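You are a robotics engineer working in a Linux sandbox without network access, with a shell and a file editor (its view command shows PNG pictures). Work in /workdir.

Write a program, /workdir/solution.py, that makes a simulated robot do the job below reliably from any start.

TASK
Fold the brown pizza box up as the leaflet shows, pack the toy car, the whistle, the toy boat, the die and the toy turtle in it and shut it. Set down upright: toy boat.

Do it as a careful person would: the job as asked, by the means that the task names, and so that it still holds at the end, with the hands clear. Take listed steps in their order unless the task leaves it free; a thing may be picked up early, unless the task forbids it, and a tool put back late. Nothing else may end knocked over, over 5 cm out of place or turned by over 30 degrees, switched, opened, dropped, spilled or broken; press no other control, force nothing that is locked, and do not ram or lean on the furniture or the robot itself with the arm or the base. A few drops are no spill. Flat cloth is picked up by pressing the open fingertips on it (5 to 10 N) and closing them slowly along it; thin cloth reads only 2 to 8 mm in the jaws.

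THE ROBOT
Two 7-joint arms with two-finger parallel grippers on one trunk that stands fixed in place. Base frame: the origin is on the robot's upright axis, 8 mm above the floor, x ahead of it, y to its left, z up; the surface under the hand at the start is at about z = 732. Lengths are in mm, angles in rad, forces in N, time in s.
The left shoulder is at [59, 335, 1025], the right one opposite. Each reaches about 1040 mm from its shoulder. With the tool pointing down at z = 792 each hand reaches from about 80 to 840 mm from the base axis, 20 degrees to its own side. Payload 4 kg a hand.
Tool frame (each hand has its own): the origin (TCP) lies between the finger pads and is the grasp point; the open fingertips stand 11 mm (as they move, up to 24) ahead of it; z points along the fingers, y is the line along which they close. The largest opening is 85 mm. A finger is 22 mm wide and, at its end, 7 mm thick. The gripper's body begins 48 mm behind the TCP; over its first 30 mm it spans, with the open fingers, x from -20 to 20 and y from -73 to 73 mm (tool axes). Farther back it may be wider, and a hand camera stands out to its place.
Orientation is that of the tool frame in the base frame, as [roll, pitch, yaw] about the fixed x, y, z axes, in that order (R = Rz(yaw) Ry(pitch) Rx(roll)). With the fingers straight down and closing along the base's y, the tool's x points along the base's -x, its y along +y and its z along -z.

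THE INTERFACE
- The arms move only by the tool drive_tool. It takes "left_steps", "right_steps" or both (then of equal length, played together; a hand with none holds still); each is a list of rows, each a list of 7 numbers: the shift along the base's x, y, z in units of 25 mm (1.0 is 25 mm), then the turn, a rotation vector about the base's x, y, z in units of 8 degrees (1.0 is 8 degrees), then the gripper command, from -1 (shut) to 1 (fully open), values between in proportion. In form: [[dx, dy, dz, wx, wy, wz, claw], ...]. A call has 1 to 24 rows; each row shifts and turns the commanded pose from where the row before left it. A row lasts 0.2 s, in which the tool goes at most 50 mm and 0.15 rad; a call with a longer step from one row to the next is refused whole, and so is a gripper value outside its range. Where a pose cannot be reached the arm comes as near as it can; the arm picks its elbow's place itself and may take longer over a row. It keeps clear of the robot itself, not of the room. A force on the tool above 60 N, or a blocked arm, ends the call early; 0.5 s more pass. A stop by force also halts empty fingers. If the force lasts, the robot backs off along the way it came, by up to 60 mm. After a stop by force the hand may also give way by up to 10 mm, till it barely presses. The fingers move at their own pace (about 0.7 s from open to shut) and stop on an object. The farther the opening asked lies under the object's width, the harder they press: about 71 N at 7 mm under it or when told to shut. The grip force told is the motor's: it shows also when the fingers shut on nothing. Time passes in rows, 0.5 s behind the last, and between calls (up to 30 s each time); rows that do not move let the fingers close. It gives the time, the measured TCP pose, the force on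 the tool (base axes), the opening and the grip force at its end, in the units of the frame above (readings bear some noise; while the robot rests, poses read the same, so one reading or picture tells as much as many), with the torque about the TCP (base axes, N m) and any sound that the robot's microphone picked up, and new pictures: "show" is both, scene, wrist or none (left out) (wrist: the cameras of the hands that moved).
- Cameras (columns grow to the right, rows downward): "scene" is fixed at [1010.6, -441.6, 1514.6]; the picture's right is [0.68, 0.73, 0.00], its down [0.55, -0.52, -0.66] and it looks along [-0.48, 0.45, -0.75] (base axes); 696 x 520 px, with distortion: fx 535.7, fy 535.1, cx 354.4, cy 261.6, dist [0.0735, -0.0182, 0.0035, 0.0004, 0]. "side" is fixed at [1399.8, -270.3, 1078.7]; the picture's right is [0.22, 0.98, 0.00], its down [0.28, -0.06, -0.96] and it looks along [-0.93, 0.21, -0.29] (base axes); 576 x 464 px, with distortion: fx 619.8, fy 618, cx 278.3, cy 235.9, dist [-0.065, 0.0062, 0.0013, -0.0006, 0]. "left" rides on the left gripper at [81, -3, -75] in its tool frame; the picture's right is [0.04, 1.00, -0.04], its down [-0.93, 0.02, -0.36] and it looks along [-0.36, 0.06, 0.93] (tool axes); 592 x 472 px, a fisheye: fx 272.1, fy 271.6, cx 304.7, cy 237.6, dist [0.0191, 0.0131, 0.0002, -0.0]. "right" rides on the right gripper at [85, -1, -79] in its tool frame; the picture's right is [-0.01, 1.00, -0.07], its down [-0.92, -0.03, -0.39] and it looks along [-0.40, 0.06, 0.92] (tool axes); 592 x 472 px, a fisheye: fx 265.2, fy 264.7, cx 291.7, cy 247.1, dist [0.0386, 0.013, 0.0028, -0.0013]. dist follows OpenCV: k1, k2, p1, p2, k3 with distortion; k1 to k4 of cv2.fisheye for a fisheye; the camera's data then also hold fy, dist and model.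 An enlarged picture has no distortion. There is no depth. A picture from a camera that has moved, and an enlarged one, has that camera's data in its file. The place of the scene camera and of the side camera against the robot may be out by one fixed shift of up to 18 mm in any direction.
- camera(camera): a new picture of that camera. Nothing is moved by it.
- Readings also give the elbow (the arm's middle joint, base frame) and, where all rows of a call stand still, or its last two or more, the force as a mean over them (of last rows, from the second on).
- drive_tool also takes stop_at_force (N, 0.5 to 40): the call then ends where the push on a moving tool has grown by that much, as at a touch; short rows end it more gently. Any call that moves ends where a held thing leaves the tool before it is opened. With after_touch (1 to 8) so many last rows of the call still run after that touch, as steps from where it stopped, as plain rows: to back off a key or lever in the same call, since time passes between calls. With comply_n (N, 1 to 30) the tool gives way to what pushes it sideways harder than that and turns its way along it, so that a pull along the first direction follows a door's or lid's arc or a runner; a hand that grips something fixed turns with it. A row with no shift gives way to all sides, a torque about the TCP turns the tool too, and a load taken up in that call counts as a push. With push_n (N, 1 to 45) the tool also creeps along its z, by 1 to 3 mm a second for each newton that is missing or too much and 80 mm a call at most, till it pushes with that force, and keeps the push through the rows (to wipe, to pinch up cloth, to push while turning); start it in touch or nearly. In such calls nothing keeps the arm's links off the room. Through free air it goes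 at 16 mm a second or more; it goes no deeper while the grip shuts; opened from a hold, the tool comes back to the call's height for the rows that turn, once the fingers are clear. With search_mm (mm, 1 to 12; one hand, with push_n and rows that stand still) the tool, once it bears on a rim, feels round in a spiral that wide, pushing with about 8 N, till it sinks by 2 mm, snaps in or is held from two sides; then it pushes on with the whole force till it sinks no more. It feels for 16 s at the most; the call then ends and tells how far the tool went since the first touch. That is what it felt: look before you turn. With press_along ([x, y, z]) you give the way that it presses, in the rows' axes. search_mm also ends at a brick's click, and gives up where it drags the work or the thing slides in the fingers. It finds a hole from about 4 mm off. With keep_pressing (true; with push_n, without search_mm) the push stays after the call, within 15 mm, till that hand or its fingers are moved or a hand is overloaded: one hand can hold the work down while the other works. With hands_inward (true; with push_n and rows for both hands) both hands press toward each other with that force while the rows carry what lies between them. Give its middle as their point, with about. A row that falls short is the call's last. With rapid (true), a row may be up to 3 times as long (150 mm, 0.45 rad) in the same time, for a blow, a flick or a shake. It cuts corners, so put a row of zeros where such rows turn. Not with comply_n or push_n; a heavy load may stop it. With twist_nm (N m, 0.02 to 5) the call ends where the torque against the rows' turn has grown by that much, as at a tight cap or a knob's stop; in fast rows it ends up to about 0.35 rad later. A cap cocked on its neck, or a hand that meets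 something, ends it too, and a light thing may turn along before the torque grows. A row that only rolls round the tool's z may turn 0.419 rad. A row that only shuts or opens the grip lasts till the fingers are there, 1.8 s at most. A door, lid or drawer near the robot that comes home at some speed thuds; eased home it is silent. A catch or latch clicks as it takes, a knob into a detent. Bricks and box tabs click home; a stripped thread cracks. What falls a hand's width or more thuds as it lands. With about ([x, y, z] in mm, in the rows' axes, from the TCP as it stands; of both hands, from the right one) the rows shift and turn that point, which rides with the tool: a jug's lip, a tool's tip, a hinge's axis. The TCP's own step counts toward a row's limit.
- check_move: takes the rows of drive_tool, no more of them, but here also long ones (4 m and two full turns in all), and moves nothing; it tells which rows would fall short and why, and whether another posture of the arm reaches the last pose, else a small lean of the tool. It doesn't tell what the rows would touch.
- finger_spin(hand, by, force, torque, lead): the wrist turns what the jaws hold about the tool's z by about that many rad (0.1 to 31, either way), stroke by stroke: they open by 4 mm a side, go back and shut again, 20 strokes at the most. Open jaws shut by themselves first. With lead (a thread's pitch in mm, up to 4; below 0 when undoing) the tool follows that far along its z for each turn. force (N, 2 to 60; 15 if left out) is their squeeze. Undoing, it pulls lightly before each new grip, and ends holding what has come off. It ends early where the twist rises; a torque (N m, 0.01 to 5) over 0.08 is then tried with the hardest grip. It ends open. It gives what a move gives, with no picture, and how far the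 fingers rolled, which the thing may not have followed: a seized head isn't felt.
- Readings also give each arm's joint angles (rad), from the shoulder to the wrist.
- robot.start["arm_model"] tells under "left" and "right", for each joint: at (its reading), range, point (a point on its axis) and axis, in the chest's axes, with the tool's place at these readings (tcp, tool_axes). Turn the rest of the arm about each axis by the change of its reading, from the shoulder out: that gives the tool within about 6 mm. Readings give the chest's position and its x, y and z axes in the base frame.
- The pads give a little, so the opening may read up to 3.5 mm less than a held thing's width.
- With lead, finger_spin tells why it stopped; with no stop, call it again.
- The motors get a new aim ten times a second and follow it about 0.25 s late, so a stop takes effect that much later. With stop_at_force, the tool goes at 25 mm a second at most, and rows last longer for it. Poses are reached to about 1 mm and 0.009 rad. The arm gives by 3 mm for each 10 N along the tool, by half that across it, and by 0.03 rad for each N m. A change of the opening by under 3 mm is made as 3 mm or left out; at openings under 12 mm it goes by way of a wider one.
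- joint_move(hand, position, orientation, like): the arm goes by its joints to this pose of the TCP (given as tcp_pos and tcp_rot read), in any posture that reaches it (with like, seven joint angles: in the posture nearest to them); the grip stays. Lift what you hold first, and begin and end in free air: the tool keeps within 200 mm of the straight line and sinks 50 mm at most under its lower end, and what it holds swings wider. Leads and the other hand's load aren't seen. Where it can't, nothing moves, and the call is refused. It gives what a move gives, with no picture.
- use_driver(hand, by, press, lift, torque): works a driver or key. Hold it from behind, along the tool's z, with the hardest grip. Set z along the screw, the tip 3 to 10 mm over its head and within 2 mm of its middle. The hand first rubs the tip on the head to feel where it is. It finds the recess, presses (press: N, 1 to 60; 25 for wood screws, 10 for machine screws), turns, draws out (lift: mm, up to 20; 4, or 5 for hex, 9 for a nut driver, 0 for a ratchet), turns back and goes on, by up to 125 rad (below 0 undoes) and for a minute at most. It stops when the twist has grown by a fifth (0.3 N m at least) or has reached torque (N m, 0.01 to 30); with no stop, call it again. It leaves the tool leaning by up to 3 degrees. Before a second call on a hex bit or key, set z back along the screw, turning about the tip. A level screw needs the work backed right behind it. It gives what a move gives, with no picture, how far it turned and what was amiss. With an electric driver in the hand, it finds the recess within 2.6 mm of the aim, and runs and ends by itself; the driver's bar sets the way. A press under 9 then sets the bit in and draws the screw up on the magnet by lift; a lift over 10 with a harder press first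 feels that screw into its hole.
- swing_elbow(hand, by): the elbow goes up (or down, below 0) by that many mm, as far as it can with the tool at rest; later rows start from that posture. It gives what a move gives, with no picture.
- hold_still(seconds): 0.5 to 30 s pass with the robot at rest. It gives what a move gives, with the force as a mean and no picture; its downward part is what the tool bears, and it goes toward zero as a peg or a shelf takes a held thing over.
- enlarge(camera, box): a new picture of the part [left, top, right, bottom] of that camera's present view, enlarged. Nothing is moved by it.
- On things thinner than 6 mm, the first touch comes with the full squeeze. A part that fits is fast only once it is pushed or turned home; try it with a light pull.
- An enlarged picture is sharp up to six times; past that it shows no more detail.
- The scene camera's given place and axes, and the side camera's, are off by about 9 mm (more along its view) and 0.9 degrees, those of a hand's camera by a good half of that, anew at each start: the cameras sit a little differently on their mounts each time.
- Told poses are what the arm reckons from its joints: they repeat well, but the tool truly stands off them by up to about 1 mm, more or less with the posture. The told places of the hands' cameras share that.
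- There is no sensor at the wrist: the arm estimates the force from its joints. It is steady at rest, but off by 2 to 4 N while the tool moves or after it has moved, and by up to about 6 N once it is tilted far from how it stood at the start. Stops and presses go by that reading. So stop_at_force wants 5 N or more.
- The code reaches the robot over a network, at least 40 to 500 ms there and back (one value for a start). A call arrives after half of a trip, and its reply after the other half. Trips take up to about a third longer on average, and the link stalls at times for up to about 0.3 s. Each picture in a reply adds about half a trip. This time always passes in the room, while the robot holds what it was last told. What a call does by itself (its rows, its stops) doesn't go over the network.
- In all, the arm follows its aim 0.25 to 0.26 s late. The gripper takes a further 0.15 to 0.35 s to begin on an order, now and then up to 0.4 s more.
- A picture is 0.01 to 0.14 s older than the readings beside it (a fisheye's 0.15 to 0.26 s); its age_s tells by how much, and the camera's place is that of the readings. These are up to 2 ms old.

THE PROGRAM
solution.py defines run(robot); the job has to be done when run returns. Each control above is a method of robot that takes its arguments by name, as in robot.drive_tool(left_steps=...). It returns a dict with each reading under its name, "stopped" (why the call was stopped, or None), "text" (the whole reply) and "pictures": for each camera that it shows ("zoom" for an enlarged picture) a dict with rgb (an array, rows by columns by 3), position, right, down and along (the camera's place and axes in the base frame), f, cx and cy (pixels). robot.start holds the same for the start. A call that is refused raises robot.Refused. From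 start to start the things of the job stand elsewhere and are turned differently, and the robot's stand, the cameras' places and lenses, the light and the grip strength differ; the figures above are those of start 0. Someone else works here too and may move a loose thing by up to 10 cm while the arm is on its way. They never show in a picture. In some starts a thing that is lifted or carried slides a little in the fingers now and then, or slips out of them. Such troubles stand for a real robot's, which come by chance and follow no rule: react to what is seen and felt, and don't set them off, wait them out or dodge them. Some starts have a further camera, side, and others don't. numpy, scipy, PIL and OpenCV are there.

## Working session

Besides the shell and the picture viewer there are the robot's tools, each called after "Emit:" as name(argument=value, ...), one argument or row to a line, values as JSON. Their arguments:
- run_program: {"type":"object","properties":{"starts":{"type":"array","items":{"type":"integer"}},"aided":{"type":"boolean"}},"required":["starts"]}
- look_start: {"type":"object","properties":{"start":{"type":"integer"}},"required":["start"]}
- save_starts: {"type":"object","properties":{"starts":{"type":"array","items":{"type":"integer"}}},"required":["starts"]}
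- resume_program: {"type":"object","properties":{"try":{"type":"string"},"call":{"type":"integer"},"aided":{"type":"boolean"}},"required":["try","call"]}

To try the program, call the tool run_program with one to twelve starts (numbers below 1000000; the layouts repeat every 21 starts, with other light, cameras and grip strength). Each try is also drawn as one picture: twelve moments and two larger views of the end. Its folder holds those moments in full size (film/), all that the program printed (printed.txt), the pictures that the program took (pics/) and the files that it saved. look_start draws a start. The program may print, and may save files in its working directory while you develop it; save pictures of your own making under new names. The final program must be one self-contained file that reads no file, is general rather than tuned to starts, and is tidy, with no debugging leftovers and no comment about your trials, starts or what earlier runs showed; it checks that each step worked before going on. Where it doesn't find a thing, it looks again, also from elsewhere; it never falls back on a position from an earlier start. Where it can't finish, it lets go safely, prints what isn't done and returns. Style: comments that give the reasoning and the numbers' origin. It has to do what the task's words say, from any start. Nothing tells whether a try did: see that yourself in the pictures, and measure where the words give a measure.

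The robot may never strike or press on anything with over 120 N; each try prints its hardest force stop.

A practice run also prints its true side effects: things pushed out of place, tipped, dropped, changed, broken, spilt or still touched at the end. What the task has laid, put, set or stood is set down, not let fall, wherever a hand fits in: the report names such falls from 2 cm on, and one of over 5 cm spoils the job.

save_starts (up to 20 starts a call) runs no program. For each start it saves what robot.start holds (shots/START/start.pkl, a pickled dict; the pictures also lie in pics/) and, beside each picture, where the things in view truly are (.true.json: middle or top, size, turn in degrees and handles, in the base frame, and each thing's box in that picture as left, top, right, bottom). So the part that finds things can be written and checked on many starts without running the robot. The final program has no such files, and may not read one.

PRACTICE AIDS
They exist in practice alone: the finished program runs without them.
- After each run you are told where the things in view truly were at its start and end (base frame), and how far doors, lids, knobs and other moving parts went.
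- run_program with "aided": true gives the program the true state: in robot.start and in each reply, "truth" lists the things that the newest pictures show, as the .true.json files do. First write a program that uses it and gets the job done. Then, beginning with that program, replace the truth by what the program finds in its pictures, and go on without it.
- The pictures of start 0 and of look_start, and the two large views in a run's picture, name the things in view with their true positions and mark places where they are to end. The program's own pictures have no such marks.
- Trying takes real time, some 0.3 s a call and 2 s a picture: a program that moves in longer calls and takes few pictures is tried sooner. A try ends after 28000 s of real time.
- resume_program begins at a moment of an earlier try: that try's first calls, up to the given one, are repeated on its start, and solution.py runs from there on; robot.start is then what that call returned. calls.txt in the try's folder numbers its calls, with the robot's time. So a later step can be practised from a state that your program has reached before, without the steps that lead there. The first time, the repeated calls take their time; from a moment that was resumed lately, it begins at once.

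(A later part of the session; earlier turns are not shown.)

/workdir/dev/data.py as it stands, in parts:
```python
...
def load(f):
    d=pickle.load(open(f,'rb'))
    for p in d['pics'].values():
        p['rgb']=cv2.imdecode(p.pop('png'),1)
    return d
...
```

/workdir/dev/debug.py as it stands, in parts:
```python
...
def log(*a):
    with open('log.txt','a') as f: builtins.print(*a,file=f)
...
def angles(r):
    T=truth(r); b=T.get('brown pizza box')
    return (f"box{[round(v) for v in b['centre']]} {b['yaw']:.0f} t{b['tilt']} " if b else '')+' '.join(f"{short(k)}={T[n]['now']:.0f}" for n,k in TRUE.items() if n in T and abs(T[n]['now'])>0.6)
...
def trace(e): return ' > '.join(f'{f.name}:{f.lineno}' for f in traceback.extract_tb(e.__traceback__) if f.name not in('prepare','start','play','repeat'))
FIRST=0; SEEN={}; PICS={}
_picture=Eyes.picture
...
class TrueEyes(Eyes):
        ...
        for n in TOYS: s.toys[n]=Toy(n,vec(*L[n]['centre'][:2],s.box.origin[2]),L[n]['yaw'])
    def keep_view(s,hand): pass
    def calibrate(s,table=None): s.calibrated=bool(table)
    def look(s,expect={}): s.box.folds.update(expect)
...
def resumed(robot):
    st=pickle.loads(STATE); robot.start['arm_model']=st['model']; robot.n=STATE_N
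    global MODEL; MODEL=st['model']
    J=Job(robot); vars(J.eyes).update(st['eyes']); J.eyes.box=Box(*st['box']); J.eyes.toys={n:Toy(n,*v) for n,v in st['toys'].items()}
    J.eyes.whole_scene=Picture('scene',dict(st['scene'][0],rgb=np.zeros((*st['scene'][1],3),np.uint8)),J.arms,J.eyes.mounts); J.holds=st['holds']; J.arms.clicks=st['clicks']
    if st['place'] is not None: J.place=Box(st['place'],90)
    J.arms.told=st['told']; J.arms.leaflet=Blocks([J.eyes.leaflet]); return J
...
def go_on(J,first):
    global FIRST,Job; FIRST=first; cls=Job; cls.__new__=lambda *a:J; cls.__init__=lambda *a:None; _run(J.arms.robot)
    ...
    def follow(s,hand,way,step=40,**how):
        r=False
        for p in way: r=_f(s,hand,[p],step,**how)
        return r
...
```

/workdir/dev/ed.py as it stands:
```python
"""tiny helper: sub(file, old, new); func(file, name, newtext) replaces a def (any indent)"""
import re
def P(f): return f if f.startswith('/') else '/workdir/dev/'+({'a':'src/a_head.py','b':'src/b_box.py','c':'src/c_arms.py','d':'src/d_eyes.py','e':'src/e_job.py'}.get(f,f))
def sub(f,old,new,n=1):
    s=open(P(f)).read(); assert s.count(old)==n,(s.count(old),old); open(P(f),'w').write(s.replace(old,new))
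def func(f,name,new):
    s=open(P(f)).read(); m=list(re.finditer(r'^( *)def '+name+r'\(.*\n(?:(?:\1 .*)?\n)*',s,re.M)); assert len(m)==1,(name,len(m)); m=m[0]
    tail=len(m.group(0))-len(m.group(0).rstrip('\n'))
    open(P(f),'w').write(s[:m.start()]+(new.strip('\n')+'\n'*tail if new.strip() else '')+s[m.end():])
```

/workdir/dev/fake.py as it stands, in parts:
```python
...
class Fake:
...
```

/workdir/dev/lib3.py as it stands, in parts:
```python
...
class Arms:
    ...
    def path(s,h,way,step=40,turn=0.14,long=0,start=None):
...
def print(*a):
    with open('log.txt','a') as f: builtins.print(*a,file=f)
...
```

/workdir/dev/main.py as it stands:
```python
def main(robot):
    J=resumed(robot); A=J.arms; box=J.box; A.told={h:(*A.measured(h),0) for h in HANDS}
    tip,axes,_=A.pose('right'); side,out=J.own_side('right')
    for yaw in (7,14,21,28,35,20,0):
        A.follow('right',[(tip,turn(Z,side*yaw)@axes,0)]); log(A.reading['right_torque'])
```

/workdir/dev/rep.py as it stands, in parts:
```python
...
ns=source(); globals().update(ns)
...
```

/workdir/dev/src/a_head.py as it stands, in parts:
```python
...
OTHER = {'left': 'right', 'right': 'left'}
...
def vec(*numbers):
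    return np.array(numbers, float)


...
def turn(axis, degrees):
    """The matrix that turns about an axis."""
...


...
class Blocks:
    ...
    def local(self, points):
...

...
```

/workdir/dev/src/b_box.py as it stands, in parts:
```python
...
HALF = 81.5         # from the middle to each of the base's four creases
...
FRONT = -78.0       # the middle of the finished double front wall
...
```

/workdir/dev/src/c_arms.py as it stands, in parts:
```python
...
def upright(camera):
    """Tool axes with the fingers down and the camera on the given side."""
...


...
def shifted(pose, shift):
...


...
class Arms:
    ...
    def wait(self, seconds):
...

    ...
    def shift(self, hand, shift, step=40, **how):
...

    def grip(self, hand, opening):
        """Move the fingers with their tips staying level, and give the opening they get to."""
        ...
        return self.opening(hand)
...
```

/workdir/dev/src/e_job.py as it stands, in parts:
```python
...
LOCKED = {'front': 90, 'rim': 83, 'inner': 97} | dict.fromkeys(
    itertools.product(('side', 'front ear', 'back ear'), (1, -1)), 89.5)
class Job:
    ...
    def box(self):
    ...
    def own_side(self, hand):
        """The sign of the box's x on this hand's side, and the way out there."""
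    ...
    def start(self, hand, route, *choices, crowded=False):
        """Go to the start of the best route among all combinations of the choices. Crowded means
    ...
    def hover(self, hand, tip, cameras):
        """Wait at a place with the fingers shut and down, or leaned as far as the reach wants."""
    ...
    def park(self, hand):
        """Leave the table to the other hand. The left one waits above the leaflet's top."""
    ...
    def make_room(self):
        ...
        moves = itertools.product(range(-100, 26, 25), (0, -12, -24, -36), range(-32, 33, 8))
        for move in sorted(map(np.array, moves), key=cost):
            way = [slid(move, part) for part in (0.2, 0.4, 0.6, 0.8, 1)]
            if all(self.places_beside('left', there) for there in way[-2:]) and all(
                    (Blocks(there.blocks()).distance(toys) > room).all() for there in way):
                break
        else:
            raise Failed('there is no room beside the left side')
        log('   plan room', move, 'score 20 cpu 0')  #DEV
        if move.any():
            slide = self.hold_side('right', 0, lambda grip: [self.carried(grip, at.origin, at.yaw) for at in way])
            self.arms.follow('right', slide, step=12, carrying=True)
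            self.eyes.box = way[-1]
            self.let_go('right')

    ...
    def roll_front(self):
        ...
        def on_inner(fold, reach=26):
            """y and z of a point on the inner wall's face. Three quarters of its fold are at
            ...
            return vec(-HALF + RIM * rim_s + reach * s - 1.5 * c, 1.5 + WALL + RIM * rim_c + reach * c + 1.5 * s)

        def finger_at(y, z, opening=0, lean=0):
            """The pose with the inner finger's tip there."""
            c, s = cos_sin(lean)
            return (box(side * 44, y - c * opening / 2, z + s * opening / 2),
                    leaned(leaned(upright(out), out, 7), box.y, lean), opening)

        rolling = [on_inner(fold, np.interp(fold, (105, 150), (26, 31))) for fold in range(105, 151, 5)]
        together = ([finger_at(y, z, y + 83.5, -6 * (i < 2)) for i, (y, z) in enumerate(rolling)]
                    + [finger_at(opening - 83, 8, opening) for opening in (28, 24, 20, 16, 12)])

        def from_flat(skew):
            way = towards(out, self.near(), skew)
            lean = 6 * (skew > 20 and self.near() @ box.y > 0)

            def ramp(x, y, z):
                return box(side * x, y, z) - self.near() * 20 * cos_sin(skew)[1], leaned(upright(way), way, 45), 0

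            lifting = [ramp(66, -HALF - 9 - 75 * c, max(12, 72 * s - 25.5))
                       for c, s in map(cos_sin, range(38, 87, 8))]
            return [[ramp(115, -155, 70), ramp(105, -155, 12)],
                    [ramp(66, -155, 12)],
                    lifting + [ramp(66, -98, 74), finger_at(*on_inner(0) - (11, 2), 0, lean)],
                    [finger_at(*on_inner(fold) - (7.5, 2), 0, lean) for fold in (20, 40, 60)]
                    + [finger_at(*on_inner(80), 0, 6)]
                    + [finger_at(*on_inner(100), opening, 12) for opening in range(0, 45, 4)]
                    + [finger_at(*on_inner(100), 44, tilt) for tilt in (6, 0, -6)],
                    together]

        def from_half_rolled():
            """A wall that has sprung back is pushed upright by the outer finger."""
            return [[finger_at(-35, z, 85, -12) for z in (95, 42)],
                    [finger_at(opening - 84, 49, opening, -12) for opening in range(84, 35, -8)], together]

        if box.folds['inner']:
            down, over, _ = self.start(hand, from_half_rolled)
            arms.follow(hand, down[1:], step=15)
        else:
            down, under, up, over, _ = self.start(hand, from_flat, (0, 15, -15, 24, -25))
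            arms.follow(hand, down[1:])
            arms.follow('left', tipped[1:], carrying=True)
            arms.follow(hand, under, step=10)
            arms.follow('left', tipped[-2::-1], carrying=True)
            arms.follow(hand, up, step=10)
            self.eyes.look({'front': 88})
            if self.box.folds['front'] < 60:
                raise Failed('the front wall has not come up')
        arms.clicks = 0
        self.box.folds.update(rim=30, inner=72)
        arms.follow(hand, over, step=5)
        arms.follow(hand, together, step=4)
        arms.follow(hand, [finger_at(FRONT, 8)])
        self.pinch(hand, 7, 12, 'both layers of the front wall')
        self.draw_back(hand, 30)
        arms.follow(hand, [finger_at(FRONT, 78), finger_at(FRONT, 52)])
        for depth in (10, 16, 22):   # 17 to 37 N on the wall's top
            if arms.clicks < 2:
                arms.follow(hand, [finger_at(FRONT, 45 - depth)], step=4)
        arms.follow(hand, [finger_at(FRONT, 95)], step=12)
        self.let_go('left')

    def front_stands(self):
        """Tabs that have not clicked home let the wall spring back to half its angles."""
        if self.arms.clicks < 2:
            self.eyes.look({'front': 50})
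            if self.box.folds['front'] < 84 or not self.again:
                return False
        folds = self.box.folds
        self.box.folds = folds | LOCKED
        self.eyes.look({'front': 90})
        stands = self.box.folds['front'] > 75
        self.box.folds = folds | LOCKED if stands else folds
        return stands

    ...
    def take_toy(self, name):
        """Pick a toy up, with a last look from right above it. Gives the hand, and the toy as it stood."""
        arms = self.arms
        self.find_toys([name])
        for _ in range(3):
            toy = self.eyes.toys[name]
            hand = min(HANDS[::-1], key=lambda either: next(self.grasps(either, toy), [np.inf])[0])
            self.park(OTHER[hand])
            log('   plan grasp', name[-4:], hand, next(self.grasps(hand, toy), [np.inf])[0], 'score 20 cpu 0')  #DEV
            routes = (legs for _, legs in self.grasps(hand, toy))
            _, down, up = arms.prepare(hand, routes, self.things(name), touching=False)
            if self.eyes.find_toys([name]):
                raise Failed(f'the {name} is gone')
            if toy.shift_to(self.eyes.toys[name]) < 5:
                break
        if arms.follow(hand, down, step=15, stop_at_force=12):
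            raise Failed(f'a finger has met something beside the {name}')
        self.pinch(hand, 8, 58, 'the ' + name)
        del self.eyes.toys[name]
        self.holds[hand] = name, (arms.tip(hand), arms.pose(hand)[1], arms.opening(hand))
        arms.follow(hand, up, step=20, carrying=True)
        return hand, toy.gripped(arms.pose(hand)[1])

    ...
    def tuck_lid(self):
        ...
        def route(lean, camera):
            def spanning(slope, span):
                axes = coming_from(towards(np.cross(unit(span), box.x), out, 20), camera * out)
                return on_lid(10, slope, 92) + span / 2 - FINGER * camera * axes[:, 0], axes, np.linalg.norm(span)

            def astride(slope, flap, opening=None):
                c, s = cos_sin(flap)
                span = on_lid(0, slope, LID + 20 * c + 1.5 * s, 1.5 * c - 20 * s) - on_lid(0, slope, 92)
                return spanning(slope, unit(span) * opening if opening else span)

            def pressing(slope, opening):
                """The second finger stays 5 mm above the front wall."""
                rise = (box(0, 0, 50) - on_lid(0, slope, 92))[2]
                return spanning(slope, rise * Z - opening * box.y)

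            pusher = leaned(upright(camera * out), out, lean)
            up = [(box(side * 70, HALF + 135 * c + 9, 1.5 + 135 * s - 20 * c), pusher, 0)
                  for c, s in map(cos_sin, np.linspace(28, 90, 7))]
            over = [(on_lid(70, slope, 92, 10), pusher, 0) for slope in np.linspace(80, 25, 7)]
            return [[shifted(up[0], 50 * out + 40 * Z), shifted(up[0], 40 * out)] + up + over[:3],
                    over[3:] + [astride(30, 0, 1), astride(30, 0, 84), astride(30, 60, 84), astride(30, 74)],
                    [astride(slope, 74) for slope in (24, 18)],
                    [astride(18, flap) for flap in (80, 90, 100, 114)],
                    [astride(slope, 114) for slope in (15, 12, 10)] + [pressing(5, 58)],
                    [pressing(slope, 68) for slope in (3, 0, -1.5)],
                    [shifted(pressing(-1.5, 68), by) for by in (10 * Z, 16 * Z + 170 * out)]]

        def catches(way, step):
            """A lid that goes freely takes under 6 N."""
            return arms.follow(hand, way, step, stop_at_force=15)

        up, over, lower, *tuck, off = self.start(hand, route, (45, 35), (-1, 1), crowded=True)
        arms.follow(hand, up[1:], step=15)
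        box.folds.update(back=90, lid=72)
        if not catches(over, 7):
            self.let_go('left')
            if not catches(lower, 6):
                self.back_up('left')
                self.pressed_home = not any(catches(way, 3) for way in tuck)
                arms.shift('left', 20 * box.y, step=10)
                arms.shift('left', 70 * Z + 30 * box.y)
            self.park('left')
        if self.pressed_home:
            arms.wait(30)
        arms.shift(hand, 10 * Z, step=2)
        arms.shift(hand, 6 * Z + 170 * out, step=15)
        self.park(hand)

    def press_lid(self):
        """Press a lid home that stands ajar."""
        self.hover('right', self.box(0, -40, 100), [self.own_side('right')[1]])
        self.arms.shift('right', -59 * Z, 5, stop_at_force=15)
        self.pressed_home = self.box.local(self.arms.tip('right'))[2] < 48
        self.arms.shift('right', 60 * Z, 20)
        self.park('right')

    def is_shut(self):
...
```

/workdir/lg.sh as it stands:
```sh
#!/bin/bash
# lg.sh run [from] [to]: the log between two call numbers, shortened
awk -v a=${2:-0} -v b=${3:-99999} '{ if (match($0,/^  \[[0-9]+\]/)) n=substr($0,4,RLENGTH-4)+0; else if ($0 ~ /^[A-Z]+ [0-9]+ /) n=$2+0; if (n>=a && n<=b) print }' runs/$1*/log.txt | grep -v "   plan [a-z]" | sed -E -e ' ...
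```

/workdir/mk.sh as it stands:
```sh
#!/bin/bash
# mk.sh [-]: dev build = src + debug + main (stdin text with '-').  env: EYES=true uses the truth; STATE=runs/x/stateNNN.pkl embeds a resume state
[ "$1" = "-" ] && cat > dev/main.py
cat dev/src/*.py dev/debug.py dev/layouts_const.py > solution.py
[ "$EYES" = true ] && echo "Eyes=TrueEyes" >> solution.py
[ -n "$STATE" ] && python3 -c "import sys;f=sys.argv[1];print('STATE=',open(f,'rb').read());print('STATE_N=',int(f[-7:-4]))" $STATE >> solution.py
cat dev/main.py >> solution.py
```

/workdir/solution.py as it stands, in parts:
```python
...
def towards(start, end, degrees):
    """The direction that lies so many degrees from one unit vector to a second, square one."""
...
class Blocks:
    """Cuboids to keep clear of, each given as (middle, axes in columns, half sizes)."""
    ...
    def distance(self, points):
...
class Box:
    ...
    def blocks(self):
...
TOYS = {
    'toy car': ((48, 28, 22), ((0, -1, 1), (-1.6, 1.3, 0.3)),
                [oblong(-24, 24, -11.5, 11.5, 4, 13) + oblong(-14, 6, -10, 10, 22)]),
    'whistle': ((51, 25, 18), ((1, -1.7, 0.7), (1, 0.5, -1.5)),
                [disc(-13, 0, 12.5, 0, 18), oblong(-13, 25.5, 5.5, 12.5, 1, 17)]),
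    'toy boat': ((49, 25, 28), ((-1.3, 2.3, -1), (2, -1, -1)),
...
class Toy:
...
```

Emit:
resume_program(
  try="049_start1019",
  call=202,
  aided=true,
)

```text
start 1019: the program ran to its end; ended at 296 s after 7 calls; force stops 0; side effects: toy box front is still touched; toy box inner is still touched; toy box right side is still touched; picture: runs/052_start1019/film.png
truly, at the start (base frame, mm): brown pizza box middle [601.0, -168.0, 740.0], turned 94.0 degrees; toy car middle [314.0, -14.0, 749.0], turned 123.0 degrees; brown pizza box inside top [600.0, -168.0, 741.0], turned 94.0 degrees; whistle middle [515.0, 1.0, 747.0], turned 0.0 degrees; toy boat middle [792.0, -68.0, 752.0], turned -107.0 degrees; die middle [827.0, -126.0, 750.0], turned -22.0 degrees; toy turtle middle [367.0, 9.0, 747.0], turned 174.0 degrees; brown pizza box left back ear middle [507.0, -276.0, 740.0], turned to 0.0 degrees (shut 90.0, open 0.0); brown pizza box back wall middle [499.0, -175.0, 740.0], turned to -0.0 degrees (shut 90.0, open 0.0); brown pizza box left lid wing middle [406.0, -273.0, 740.0], turned to 0.0 degrees (shut 90.0, open 0.0); brown pizza box lid middle [403.0, -181.0, 740.0], turned to 0.0 degrees (shut 90.0, open 0.0); brown pizza box left side middle [608.0, -270.0, 740.0], turned to 0.0 degrees (shut 90.0, open 0.0); brown pizza box right back ear middle [494.0, -73.0, 740.0], turned to 0.0 degrees (shut 90.0, open 0.0); box leaflet middle [622.0, 125.0, 871.0], turned -7.0 degrees; brown pizza box right lid wing middle [394.0, -89.0, 740.0], turned to 0.0 degrees (shut 90.0, open 0.0); brown pizza box lid flap middle [310.0, -187.0, 740.0], turned to 0.0 degrees (shut 90.0, open 0.0)
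truly, at the end (base frame, mm): brown pizza box middle [604.0, -169.0, 740.0], turned 94.0 degrees; toy car middle [314.0, -14.0, 749.0], turned 123.0 degrees; brown pizza box inside top [602.0, -170.0, 741.0], turned 94.0 degrees; whistle middle [515.0, 1.0, 747.0], turned 0.0 degrees; toy boat middle [792.0, -68.0, 752.0], turned -107.0 degrees; die middle [827.0, -126.0, 750.0], turned -22.0 degrees; toy turtle middle [367.0, 9.0, 747.0], turned 174.0 degrees; brown pizza box left front ear middle [686.0, -220.0, 761.0], turned to 89.5 degrees (shut 90.0, open 0.0); brown pizza box right side middle [598.0, -88.0, 761.0], turned to 89.9 degrees (shut 90.0, open 0.0); brown pizza box inner wall middle [679.0, -164.0, 762.0], turned to 104.0 degrees (shut 90.0, open 0.0); brown pizza box wall top middle [682.0, -164.0, 782.0], turned to 76.4 degrees (shut 90.0, open 0.0); brown pizza box front wall middle [685.0, -164.0, 760.0], turned to 89.7 degrees (shut 90.0, open 0.0); brown pizza box right back ear middle [522.0, -117.0, 761.0], turned to 90.5 degrees (shut 90.0, open 0.0); brown pizza box left side middle [610.0, -251.0, 760.0], turned to 89.0 degrees (shut 90.0, open 0.0); brown pizza box right front ear middle [678.0, -108.0, 760.0], turned to 89.5 degrees (shut 90.0, open 0.0); brown pizza box back wall middle [502.0, -177.0, 740.0], turned to -0.4 degrees (shut 90.0, open 0.0)
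truly, parts that move: brown pizza box left back ear turns from 90 (shut) to 0 (open) degrees: 0 at the start, 0 to 89.1 on the way, 89.1 at the end; brown pizza box back wall turns from 90 (shut) to 0 (open) degrees: -0 at the start, -0.4 to 0.2 on the way, -0.4 at the end; brown pizza box left lid wing turns from 90 (shut) to 0 (open) degrees: 0 at the start, 0 to 0 on the way, 0 at the end; brown pizza box lid turns from 90 (shut) to 0 (open) degrees: 0 at the start, 0 to 0 on the way, 0 at the end; brown pizza box left side turns from 90 (shut) to 0 (open) degrees: 0 at the start, 0 to 89.8 on the way, 89 at the end; brown pizza box right back ear turns from 90 (shut) to 0 (open) degrees: 0 at the start, 0 to 90.6 on the way, 90.5 at the end; brown pizza box right lid wing turns from 90 (shut) to 0 (open) degrees: 0 at the start, 0 to 0 on the way, 0 at the end; brown pizza box lid flap turns from 90 (shut) to 0 (open) degrees: 0 at the start, 0 to 0 on the way, 0 at the end
```

```bash
cd /workdir && cat runs/052_start1019/log.txt | sed -E -e 's/ +/ /g' -e 's/\[ /[/g' -e 's/ (be|w)[+-]=[-0-9]+//g' | cut -c1-190
```

```text
 [174] r [-43. -77.7 9.4] err [-1.5 -1. 0.2] F [2.5 3.3 1.7] oF [-5. -6. -1.] g 24.4 box[607, -168, 740] 94 t0 fr=89 ri=93 in=66 s+=89 fe+=90 s-=90
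[-0.66, 0.55, 0.64]
 [175] r [-44. -77.5 9.4] err [-2.5 -0.8 0.2] F [0.8 2.4 1.9] oF [-5. -6. -2.] g 26.8 box[607, -168, 740] 94 t0 fr=90 ri=89 in=70 s+=89 fe+=90 s-=90
[-0.36, 0.62, 0.7]
 [176] r [-44.7 -77.7 9.6] err [-3.2 -1. 0.4] F [-1.2 3.2 1.8] oF [-4. -6. -1.] g 29.5 box[607, -168, 740] 94 t0 fr=90 ri=84 in=76 s+=89 fe+=90 s-=89
[-0.16, 0.73, 0.77]
 [177] r [-45. -79.5 9.9] err [-3.5 -2.9 0.7] F [0.1 0.8 0.9] oF [-2. -4. -1.] g 29.5 box[606, -167, 740] 94 t0 fr=91 ri=73 in=96 s+=90 fe+=90 s-=89
[0.05, 0.41, 0.39]
 [178] r [-46.1 -80. 10.2] err [-4.6 -3.3 1. ] F [-1.3 -0.1 2.1] oF [-2. -3. 0.] g 26.4 box[604, -168, 740] 93 t0 fr=91 ri=70 in=110 s+=90 fe+=90 s-=89
[-0.19, 0.58, 0.7]
 [179] r [-44.1 -79.6 8.9] err [-2.6 -2.9 -0.3] F [-0.8 0.1 1.9] oF [-2. -3. -1.] g 17.6 box[604, -169, 740] 93 t0 fr=91 ri=75 in=105 s+=90 fe+=90 s-=89
[0.31, 0.72, 0.44]
 [180] r [-42.7 -80.4 8.6] err [-1.2 -3.7 -0.6] F [1.9 1.4 2.5] oF [-4. -3. -0.] g 9.2 box[604, -169, 740] 94 t0 fr=90 ri=76 in=104 s+=90 fe+=90 s-=89
[-0.15, 0.16, 0.26]
```

```bash
cd /workdir; for r in runs/038* runs/041* runs/046*; do echo "${r:5} $(grep -o click $r/log.txt | wc -l) $(grep -E '^LOOK' $r/log.txt | grep -oE 'ag\[[^]]*\].* fr=[0-9/]+' | sed -E 's/ err.* fr/ fr/' | tr '\n' ' ')"; done;  W=150 ./lg.sh 046_start1019 218 290 | grep -E "roll_front<|pinch<roll|RETRY"
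```

```text
038_start105 2 ag[51.] fr=88/85 ag[59.] fr=90/89 
038_start115 2 ag[52.] fr=92/86 ag[53.] fr=92/89 
038_start122 2 ag[56.] fr=90/86 ag[58.] fr=92/89 
038_start124 2 ag[54.] fr=90/86 ag[56.] fr=92/89 
041_start1016 2 ag[55.] fr=90/86 ag[49.] fr=92/89 
041_start1021 2 ag[59.] fr=90/85 ag[60.] fr=92/89 
041_start1028 2 ag[53.] fr=92/84 ag[53.] fr=90/89 
041_start1032 2 ag[52.] fr=94/86 ag[60.] fr=92/89 
041_start1036 2 ag[54.] fr=92/87 ag[50.] fr=90/89 
041_start1039 2 ag[58.] fr=90/86 ag[57.] fr=92/89 
046_start1009 2 ag[51.] fr=90 ag[62.] fr=90 
046_start1012 2 ag[50.] fr=90 ag[63.] fr=90 
046_start1013 2 ag[58.] fr=90 ag[60.] fr=92 
046_start1014 2 ag[59.] fr=90 ag[58.] fr=90 
046_start1017 2 ag[61.] fr=90 ag[60.] fr=92 
046_start1019 0 ag[54.] fr=92 ag[55.] fr=52 ag[54.] fr=52 ag[45.] fr=108 ag[38. 37.] fr=104 
 [219] roll_front<fold_front r [-43.6 -76.8 86.2] err [0.4 -0.2 0. ] F [-0.4 -0.7 -0.5] g 85.2 
 [220] roll_front<fold_front r [-43.4 -76.9 33.6] err [0.6 -0.3 0.4] F [0.1 -0.2 -0.2] g 85.2 
 [221] roll_front<fold_front r [-43.5 -66.1 46. ] err [0.5 -0.5 0.8] F [1.2 -1.1 -2.9] g 48.0 
 [222] roll_front<fold_front r [-44. -73.8 17.2] err [-0. 3.2 9.2] F [0.1 10.1 11.9] g 46.0 
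 [223] roll_front<fold_front r [-43.8 -74.4 16.9] err [0.2 3.6 8.9] F [0.1 10.8 12.4] g 46.0 
 [224] pinch<roll_front r [-43.6 -75.1 16.9] err [0.4 2.9 8.9] F [0.3 9.5 11.8] g 46.0 
RETRY roll_front () the right hand did not get hold of both layers of the front wall roll_front:1543 > pinch:1168
 [267] roll_front<fold_front r [-44.2 -76. 86.2] err [-0.2 0.5 0.1] F [-0.1 -0.9 -0.9] g 85.2 
 [268] roll_front<fold_front r [-44.4 -76.7 33.4] err [-0.4 -0.2 0.2] F [1. -0.9 0.2] g 85.2 
 [269] roll_front<fold_front r [-44.1 -66.2 46.6] err [-0.1 -0.6 1.3] F [0.3 -2.2 -4.1] g 48.0 
 [270] roll_front<fold_front r [-42.7 -73.6 7.6] err [1.3 3.4 -0.4] F [0.6 2.2 -1.2] g 33.1 
 [271] roll_front<fold_front r [-42.6 -74.9 6.7] err [1.4 3.1 -1.3] F [1.1 2.7 -2.3] g 26.4 
 [272] pinch<roll_front r [-43.3 -76.2 6.7] err [0.7 1.8 -1.3] F [1.4 1.2 -1.8] g 19.9 
RETRY roll_front () the right hand did not get hold of both layers of the front wall roll_front:1543 > pinch:1168
```

```bash
cd /workdir && python3 - <<'E'
import sys; sys.path.insert(0,'dev')
from ed import *
sub('e',"""                    [pressing(slope, 68) for slope in (3, 0, -1.5)],
                    [shifted(pressing(-1.5, 68), by) for by in (10 * Z, 16 * Z + 170 * out)]]
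""","""                    [pressing(slope, 68) for slope in (3, 0, -1.5)]]
""")
sub('e',"up, over, lower, *tuck, off = ","up, over, lower, *tuck = ")
sub('e',"""        if self.pressed_home:
            arms.wait(30)
        arms.shift(hand, 10 * Z, step=2)
        arms.shift(hand, 6 * Z + 170 * out, step=15)
        self.park(hand)
""","""        self.leave_lid()
""")
sub('e',"""        self.arms.shift('right', 60 * Z, 20)
        self.park('right')
""","""        self.leave_lid()

    def leave_lid(self):
        \"\"\"Only friction holds the lid against its crease, so that is given time to relax. The hand
        then slides off sideways: it would be caught by a lid that springs up under it.\"\"\"
        if self.pressed_home:
            self.arms.wait(30)
        self.arms.shift('right', 10 * Z, step=2)
        self.arms.shift('right', 10 * Z + 170 * self.own_side('right')[1], step=15)
        self.park('right')
""")
sub('e',"""        rolling = [on_inner(""","""        astride = ([finger_at(*on_inner(100), opening, 12) for opening in range(0, 45, 4)]
                   + [finger_at(*on_inner(100), 44, lean) for lean in (6, 0, -6)])
        rolling = [on_inner(""")
sub('e',"""for opening in (28, 24, 20, 16, 12)])
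""","""for opening in (28, 24, 20, 16, 12)])
        shut = finger_at(FRONT, 8)
        twist = [(shut[0], turn(Z, 38 * side) @ shut[1], 0), shut]
""")
sub('e',"""                    + [finger_at(*on_inner(80), 0, 6)]
                    + [finger_at(*on_inner(100), opening, 12) for opening in range(0, 45, 4)]
                    + [finger_at(*on_inner(100), 44, tilt) for tilt in (6, 0, -6)],
                    together]
""","""                    + [finger_at(*on_inner(80), 0, 6)] + astride,
                    together + twist]
""")
func('e','from_half_rolled','''
        def from_half_rolled(lean):
            """A wall that has sprung back is stroked upright."""
            return [[finger_at(-140, z, 0, lean) for z in (100, 44)], [finger_at(-80, 46, 0, lean)] + astride,
                    together + twist]
''')
sub('e',"self.start(hand, from_half_rolled)","self.start(hand, from_half_rolled, (0, 8, 14))")
sub('e',"folds.update(rim=30, inner=72)","folds.update(rim=45, inner=42)")
sub('e',"""        arms.follow(hand, together, step=4)
        arms.follow(hand, [finger_at(FRONT, 8)])
""","""        arms.follow(hand, together + [shut], step=4)
        if arms.grip(hand, 0) > 11:
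            arms.follow(hand, twist)   # a weak grip stalls; twisted, the pads wedge the layers together
""")
func('e','front_stands','''
    def front_stands(self):
        """Both tabs have to click home; else the wall springs back to half its angles."""
        if self.arms.clicks >= 2:
            self.box.folds.update(LOCKED)
        self.eyes.look({'front': 90 if self.arms.clicks >= 2 else 50})
        return self.arms.clicks >= 2 and abs(self.box.folds['front'] - 90) < 12
''')
E
grep -n "front_stands" -A8 dev/src/e_job.py | head -14
```

```text
484:    def front_stands(self):
485-        """Both tabs have to click home; else the wall springs back to half its angles."""
486-        if self.arms.clicks >= 2:
487-            self.box.folds.update(LOCKED)
488-        self.eyes.look({'front': 90 if self.arms.clicks >= 2 else 50})
489-        return self.arms.clicks >= 2 and abs(self.box.folds['front'] - 90) < 12
490-
491-    def fold_front(self):
492:        self.repeat(self.front_stands, self.roll_front)
493-
494-    # --- Back wall, flap and wings ------------------------------------------------------
495-
496-    def along_lid(self, rise):
497-        return towards(self.box.y, Z, rise)
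```

```bash
cd /workdir && python3 - <<'E'
import sys; sys.path.insert(0,'dev')
from ed import *
func('e','front_stands','''
    def front_stands(self):
        """Tabs that have not clicked home let the wall spring back to half its angles."""
        if self.arms.clicks < 2:
            self.eyes.look({'front': 50})
            if abs(self.box.folds['front'] - 90) > 6 or not self.again:
                return False
        folds = self.box.folds
        self.box.folds = folds | LOCKED
        self.eyes.look({'front': 90})
        stands = abs(self.box.folds['front'] - 90) <= 10
        self.box.folds = folds | (LOCKED if stands else {'front': 50})
        return stands
''')
E
export OMP_NUM_THREADS=1; : > dev/main.py; EYES=true ./mk.sh; cat dev/fake.py | tail -32; (time python3 dev/fake.py) 2>&1 | cut -c1-250
```

```text
            s.d.update({h+'_tcp_pos':p.tolist(),h+'_tcp_rot':Rot.from_matrix(R).as_euler('xyz').tolist(),h+'_joint angles':q.tolist(),h+'_opening':(r[6]+1)*42.5 or s.held})
            if r[6]>-1: s.held=0
        for h in lib3.HANDS: s.d[h+'_contact_force']=[0,0,30]
        r=s.reply(0.2*n+0.5,text)
        if kw.get('stop_at_force',99)<10: r['stopped']='force'
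        return r
    def joint_move(s,hand,position,orientation,like):
        s.d[hand+'_joint angles']=like; return s.reply(0.7)
    def hold_still(s,seconds): return s.reply(seconds)
    def camera(s,camera): return s.reply(0)
    def enlarge(s,camera,box): return s.reply(0)
def one(i):
    os.makedirs(f'/tmp/fake{i}',exist_ok=True); os.chdir(f'/tmp/fake{i}'); open('log.txt','w').close(); r=Fake(i); err='ok'
    try:
        ns={'print':lambda *a:open('log.txt','a').write('why STOPPED\n')}; exec(compile(open('/workdir/solution.py').read(),'solution.py','exec'),ns)
        def pinch(self,hand,lo,hi,what):
            w=self.arms.opening(hand)-20; self.arms.grip(hand,0)
            self.arms.clicks+=2
            if hi>30: self.arms.reading[hand+'_opening']=r.held=w
        ns['Job'].pinch=pinch; ns['run'](r)
    except Exception as e:
        tb=traceback.extract_tb(e.__traceback__); err=repr(e)+' '+' > '.join(f'{f.name}:{f.lineno}' for f in tb[3:] if f.name not in('prepare','start','play'))
    L=[l.strip() for l in open('log.txt') if ' plan' in l]; err+=''.join(['\n    '+l.strip() for l in open('log.txt') if l.strip().startswith(('RETRY','why'))][:3])
    import re
    low=[' '.join(l.split()[1:5]).replace(' score','') for l in L if 'FAILED' in l or float(re.search(r'score (\S+)',l).group(1))<9]
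    cpu=sum(float(l.split()[-1]) for l in L if 'cpu' in l)
    return f"{i} {r.d['clock']:.0f}s {r.calls} calls cpu {cpu:.0f} {err} | {'; '.join(low)}"+('\n'+'\n'.join(L) if '-v' in sys.argv else '')
if __name__=='__main__':
    from multiprocessing import Pool
    S=[int(a) for a in sys.argv[1:] if a[0]!='-'] or range(21)
    with Pool(2) as p:
        for t in p.imap(one,S): print(t,flush=True)
0 627s 253 calls cpu 5 ok
    RETRY pack_toy ('die',) it did not come out right | FAILED carry<pack_toy right the
1 605s 249 calls cpu 4 ok | carry<pack_toy right 7
2 620s 250 calls cpu 5 ok | 
3 608s 240 calls cpu 4 ok | 
4 605s 243 calls cpu 4 ok | 
5 610s 246 calls cpu 4 ok | pinch_wing<square_wing right 8; carry<pack_toy right 8
6 613s 242 calls cpu 4 ok | carry<pack_toy left 7
7 619s 250 calls cpu 4 ok | 
8 627s 256 calls cpu 4 ok | carry<pack_toy right 8
9 597s 241 calls cpu 4 ok | carry<pack_toy right 8
10 646s 267 calls cpu 6 ok
    RETRY pack_toy ('toy turtle',) it did not come out right | pinch_wing<square_wing right 8; FAILED carry<pack_toy right the
11 614s 251 calls cpu 4 ok | 
12 633s 254 calls cpu 5 ok | 
13 501s 214 calls cpu 3 ok
    why 4 work  /12 travel  /37 arm oth10/6=-5@2 j7=12@2 /49
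    why 3 work  /12 travel  /37 arm oth10/6=-5@2 j7=12@2 /49
    RETRY pack_toy ('whistle',) the right hand has no clear way pack_toy:1881 > carry:1875 | FAILED carry<pack_toy right the; FAILED carry<pack_toy right the; hover<park right -7
14 631s 252 calls cpu 5 ok | carry<pack_toy right 3
15 613s 243 calls cpu 5 ok | 
16 604s 242 calls cpu 3 ok | 
17 616s 250 calls cpu 7 ok | carry<pack_toy right 7; take_toy<pack_toy right 8; take_toy<pack_toy right 8
18 617s 244 calls cpu 4 ok | 
19 615s 252 calls cpu 5 ok | carry<pack_toy right 2
20 611s 248 calls cpu 4 ok | carry<pack_toy right 8

real	1m9.603s
user	2m16.326s
sys	0m0.286s
```

```bash
cd /workdir && for i in 0 10 13 14 17 19; do echo "== $i"; grep -E "plan (grasp|take_toy|carry|FAILED)|why" /tmp/fake$i/log.txt | head -16 | sed -E -e 's/ +/ /g' -e 's/ score 20 cpu 0$//' -e 's/<pack_toy//' -e 's/ plan//' -e 's/ cpu.*//' -e 's/ (right|left) score//' | tr '\n' '|' | cut -c1-900; echo; done; for i in $(seq 0 20); do echo -n "$i: "; grep -E "plan grasp" /tmp/fake$i/log.txt | awk '{printf "%s%s ", substr($(NF-5),1,1), $(NF-4)}'; done
```

```text
== 0
 grasp car right 0.0| take_toy 18 rank 1 rows 27 swing 0| carry 10 rank 12 rows 9 swing 0| grasp stle right 0.0| take_toy 20 rank 1 rows 14 swing 0| carry 9 rank 14 rows 15 swing 0| grasp boat right 36.0| take_toy 17 rank 2 rows 7 swing 0| carry 14 rank 1 rows 21 swing 0| grasp die right 56.0| take_toy 13 rank 6 rows 20 swing 0| FAILED carry right the right hand has no clear way| carry 14 rank 5 rows 3 swing 0| grasp die right 10.0| take_toy 20 rank 1 rows 16 swing 1| carry 14 rank 5 rows 10 swing 0|

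== 10
 grasp car right 0.0| take_toy 13 rank 6 rows 17 swing 0| carry 11 rank 9 rows 14 swing 0| grasp stle right 21.0| take_toy 20 rank 1 rows 5 swing 0| carry 15 rank 3 rows 14 swing 0| grasp boat right 20.0| take_toy 16 rank 3 rows 12 swing 0| carry 18 rank 1 rows 16 swing 0| grasp die right 10.0| take_toy 17 rank 1 rows 15 swing 2| carry 9 rank 13 rows 12 swing 0| grasp rtle right 92.0| take_toy 15 rank 4 rows 20 swing 0| FAILED carry right the right hand has no clear way| carry 18 rank 1 rows 9 swing 0|

== 13
 grasp car right 0.0| take_toy 19 rank 1 rows 23 swing 0| carry 10 rank 12 rows 8 swing 0| grasp stle right 28.0| take_toy 15 rank 3 rows 12 swing 0| FAILED carry right the right hand has no clear way| why 4 work /12 travel /37 arm oth10/6=-5@2 j7=12@2 /49| why 3 work /12 travel /37 arm oth10/6=-5@2 j7=12@2 /49| FAILED carry right the right hand has no clear way|why STOPPED|

== 14
 grasp car right 0.0| take_toy 15 rank 4 rows 29 swing 0| carry 12 rank 8 rows 11 swing 0| grasp stle right 36.0| take_toy 16 rank 3 rows 18 swing 0| carry 3 rank 1 rows 13 swing 2| grasp boat left 0.0| take_toy 20 rank 1 rows 10 swing 2| carry 12 rank 7 rows 22 swing 0| grasp die left 0.0| take_toy 20 rank 1 rows 17 swing 0| carry 12 rank 7 rows 11 swing 0| grasp rtle right 0.0| take_toy 18 rank 1 rows 26 swing 0| carry 15 rank 3 rows 15 swing 0|

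== 17
 grasp car left 56.0| take_toy 20 rank 1 rows 16 swing 0| carry 13 rank 1 rows 12 swing 0| grasp stle right 0.0| take_toy 17 rank 2 rows 15 swing 0| carry 7 rank 18 rows 12 swing 0| grasp boat right 20.0| take_toy 18 rank 1 rows 17 swing 2| carry 15 rank 3 rows 12 swing 0| grasp die right 64.0| take_toy 8 rank 16 rows 10 swing 2| carry 19 rank 1 rows 15 swing 1| grasp rtle right 28.0| take_toy 8 rank 16 rows 17 swing 0| carry 14 rank 3 rows 32 swing 0|

== 19
 grasp car right 28.0| take_toy 19 rank 1 rows 21 swing 0| carry 2 rank 0 rows 27 swing 2| grasp stle right 0.0| take_toy 19 rank 1 rows 14 swing 0| carry 9 rank 14 rows 18 swing 0| grasp boat right 44.0| take_toy 16 rank 2 rows 9 swing 1| carry 15 rank 4 rows 13 swing 0| grasp die right 10.0| take_toy 20 rank 1 rows 8 swing 0| carry 11 rank 9 rows 12 swing 0| grasp rtle right 0.0| take_toy 20 rank 1 rows 17 swing 0| carry 10 rank 5 rows 12 swing 0|

0: r0.0 r0.0 r36.0 r56.0 r10.0 r10.0 1: l0.0 r0.0 r0.0 r0.0 r56.0 2: r0.0 r0.0 l0.0 r0.0 l10.0 3: r0.0 l0.0 r44.0 r0.0 l10.0 4: r0.0 r10.0 r0.0 l10.0 l0.0 5: r0.0 r0.0 r0.0 r20.0 r10.0 6: l0.0 l36.0 r0.0 r0.0 l41.0 7: r0.0 r0.0 r0.0 r0.0 l49.0 8: r0.0 r28.0 l10.0 r10.0 r0.0 9: r0.0 r10.0 l0.0 r36.0 r49.0 10: r0.0 r21.0 r20.0 r10.0 r92.0 r28.0 11: r31.0 r0.0 r20.0 r20.0 r0.0 12: r10.0 r85.0 r0.0 l44.0 r0.0 13: r0.0 r28.0 14: r0.0 r36.0 l0.0 l0.0 r0.0 15: l20.0 l0.0 r0.0 r10.0 l36.0 16: r0.0 r20.0 l10.0 l0.0 l0.0 17: l56.0 r0.0 r20.0 r64.0 r28.0 18: l20.0 r20.0 r36.0 l0.0 r0.0 19: r28.0 r0.0 r44.0 r10.0 r0.0 20: r0.0 r20.0 r0.0 l0.0 l56.0 
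```

```bash
cd /workdir && python3 - <<'E'
import pickle,glob,json,numpy as np,cv2
P=[];tall={}
ims={}
for d in sorted(glob.glob('shots/10*')):
    s=pickle.load(open(d+'/start.pkl','rb')); n=int(d[6:]); P.append((n%21,*np.round(s['left_tcp_pos'])))
    ims[n%21]=s['pictures']['scene']['rgb']
    for f in glob.glob(d+'/pics/*.true.json'):
        t=json.load(open(f)); t=t['things'] if isinstance(t,dict) else t
        for x in t:
            if 'foot_top_z' in x and x['foot_top_z'][1]>860 and 'leaflet' not in x['name']: tall[n%21,x['name']]=(x['centre'][:2],x['foot_top_z'][1])
print(np.min(P,0),np.max(P,0)); print(tall)
L=[cv2.resize(ims[i],(232,173)) for i in range(21)]
cv2.imwrite('v/a.png',np.vstack([np.hstack(L[i:i+7]) for i in (0,7,14)])[...,::-1])
E
```

```text
[  0. 414.  89. 984.] [  20.  597.  423. 1088.]
{}
```

View /workdir/v/a.png

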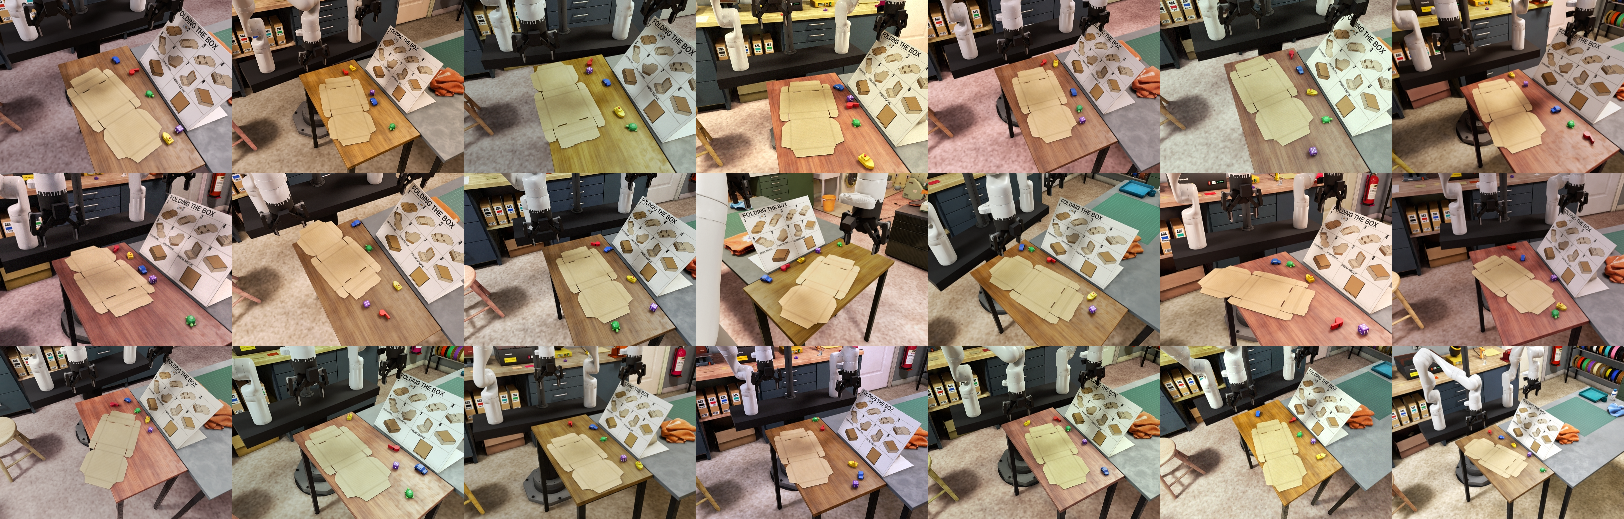

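```bash
cd /workdir && python3 - <<'E'
import sys; sys.path.insert(0,'dev')
from ed import *
func('e','park','''
    def park(self, hand, farther=0):
        """Leave the table to the other hand. The left one waits above the leaflet's top."""
        if hand == 'left':
            self.hover(hand, vec(400, self.box.origin[1] + 360 + farther, self.box.origin[2] + 320), [Y, X])
        else:
            self.hover(hand, vec(450, self.box.origin[1] - 330, self.box.origin[2] + 250), [-Y, X])
''')
sub('e',"""            self.park(OTHER[hand])
            log(""","""            self.park(OTHER[hand], 120 * (self.box.local(toy.foot)[1] > HALF))   # the lid makes a hand lean far out
            log(""")
E
export OMP_NUM_THREADS=1; EYES=true ./mk.sh; python3 dev/fake.py 13 14 19 17 10 12 | cut -c1-250; sed -n 1,32p dev/fake.py
```

```text
13 615s 243 calls cpu 4 ok | 
14 632s 252 calls cpu 5 ok | carry<pack_toy right 3
19 616s 252 calls cpu 5 ok | carry<pack_toy right 2
17 632s 261 calls cpu 5 ok
    RETRY pack_toy ('die',) it did not come out right | FAILED carry<pack_toy right the
10 645s 268 calls cpu 6 ok
    RETRY pack_toy ('toy turtle',) it did not come out right | pinch_wing<square_wing right 8; carry<pack_toy right 8; FAILED carry<pack_toy right the
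12 634s 254 calls cpu 5 ok | 
"""kinematic stand-in: python3 dev/fake.py [-v] starts...  runs solution.py without physics"""
import sys,pickle,runpy,os,traceback,copy,numpy as np
from scipy.spatial.transform import Rotation as Rot
sys.path.insert(0,'/workdir/dev')
import lib3
class Fake:
    class Refused(Exception): pass
    def __init__(s,i):
        import json
        s.start=pickle.load(open(f'/workdir/shots/{i}/start.pkl','rb')); T={}
        for j,c in [(j,c) for j in ((i+21)%42,i) for c in ('scene','side','left','right')]:
            f=f'/workdir/shots/{j}/pics/000_{c}.true.json'
            if os.path.exists(f): T.update({t['name']:t for t in json.load(open(f))['things']})
        T.setdefault('box leaflet',dict(name='box leaflet',centre=[600,165,870],yaw=0))
        s.start['truth']=list(T.values()); s.d=dict(s.start); s.calls=0; s.held=0
        s.ch={h:lib3.Chain(s.start['arm_model'][h],s.d['chest position'],s.d['chest axes']) for h in lib3.HANDS}
    def reply(s,t,text=''):
        s.calls+=1; s.d.update(clock=s.d['clock']+t+0.3,text=text,stopped=None); return dict(s.d)
    def drive_tool(s,left_steps=None,right_steps=None,**kw):
        text=''
        for h,rows in (('left',left_steps),('right',right_steps)):
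            if not rows: continue
            n=len(rows); assert n<=24
            p=np.array(s.d[h+'_tcp_pos']); R=lib3.rpy(s.d[h+'_tcp_rot']); q=np.array(s.d[h+'_joint angles'])
            for r in np.array(rows):
                assert np.linalg.norm(r[:3])<=2.0001 and np.linalg.norm(r[3:6])*np.radians(8)<=0.1501,r
                p=p+25*r[:3]; R=Rot.from_rotvec(r[3:6]*np.radians(8)).as_matrix()@R
                q,m=s.ch[h].step(q,p,R)
                if m<0: text='out of reach'
            s.d.update({h+'_tcp_pos':p.tolist(),h+'_tcp_rot':Rot.from_matrix(R).as_euler('xyz').tolist(),h+'_joint angles':q.tolist(),h+'_opening':(r[6]+1)*42.5 or s.held})
            if r[6]>-1: s.held=0
        for h in lib3.HANDS: s.d[h+'_contact_force']=[0,0,30]
```

```bash
cd /workdir && python3 - <<'E'
import sys; sys.path.insert(0,'dev')
from ed import *
sub('debug.py',"""    def keep_view(s,hand): pass
""","""        if SEED:
            g=np.random.default_rng(SEED); B=Blocks(s.box.blocks()+[s.leaflet])
            for n in TOYS:
                for _ in range(200):
                    f=s.toys[n].foot+g.uniform(0,100)*towards(X,Y,g.uniform(0,360))
                    if B.distance(f[None])[0]>30 and 290<f[0]<940 and f[1]<s.leaflet_foot[1]-10 and min(np.linalg.norm(f-t.foot) for m,t in s.toys.items() if m!=n)>55: s.toys[n]=Toy(n,f,g.uniform(0,360)); break
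            log('TOYS',{n:(t.foot[:2],round(t.yaw)) for n,t in s.toys.items()})
    def keep_view(s,hand): pass
""")
sub('debug.py',"FIRST=0; SEEN","SEED=0; FIRST=0; SEEN")
sub('fake.py',"r=Fake(i); err","r=Fake(i%100); err")
sub('fake.py',"open('/workdir/solution.py').read(),'solution.py','exec'),ns)","CODE,'solution.py','exec'),ns); ns['SEED']=i*(i>99)")
sub('fake.py',"import lib3\n","import lib3\nCODE=open('/workdir/solution.py').read()\n")
E
export OMP_NUM_THREADS=1; EYES=true ./mk.sh; nohup python3 dev/fake.py $(for k in 1 2 3 4; do seq ${k}00 ${k}20; done) > /tmp/stress.txt 2>&1 &
sleep 5; cd /workdir; STATE=runs/046_start1019/state189.pkl ./mk.sh - <<'E'
def main(robot):
    J=resumed(robot); J.box.folds.update(rim=45,inner=42); go_on(J,3)
E
```

```text
(no output)
```

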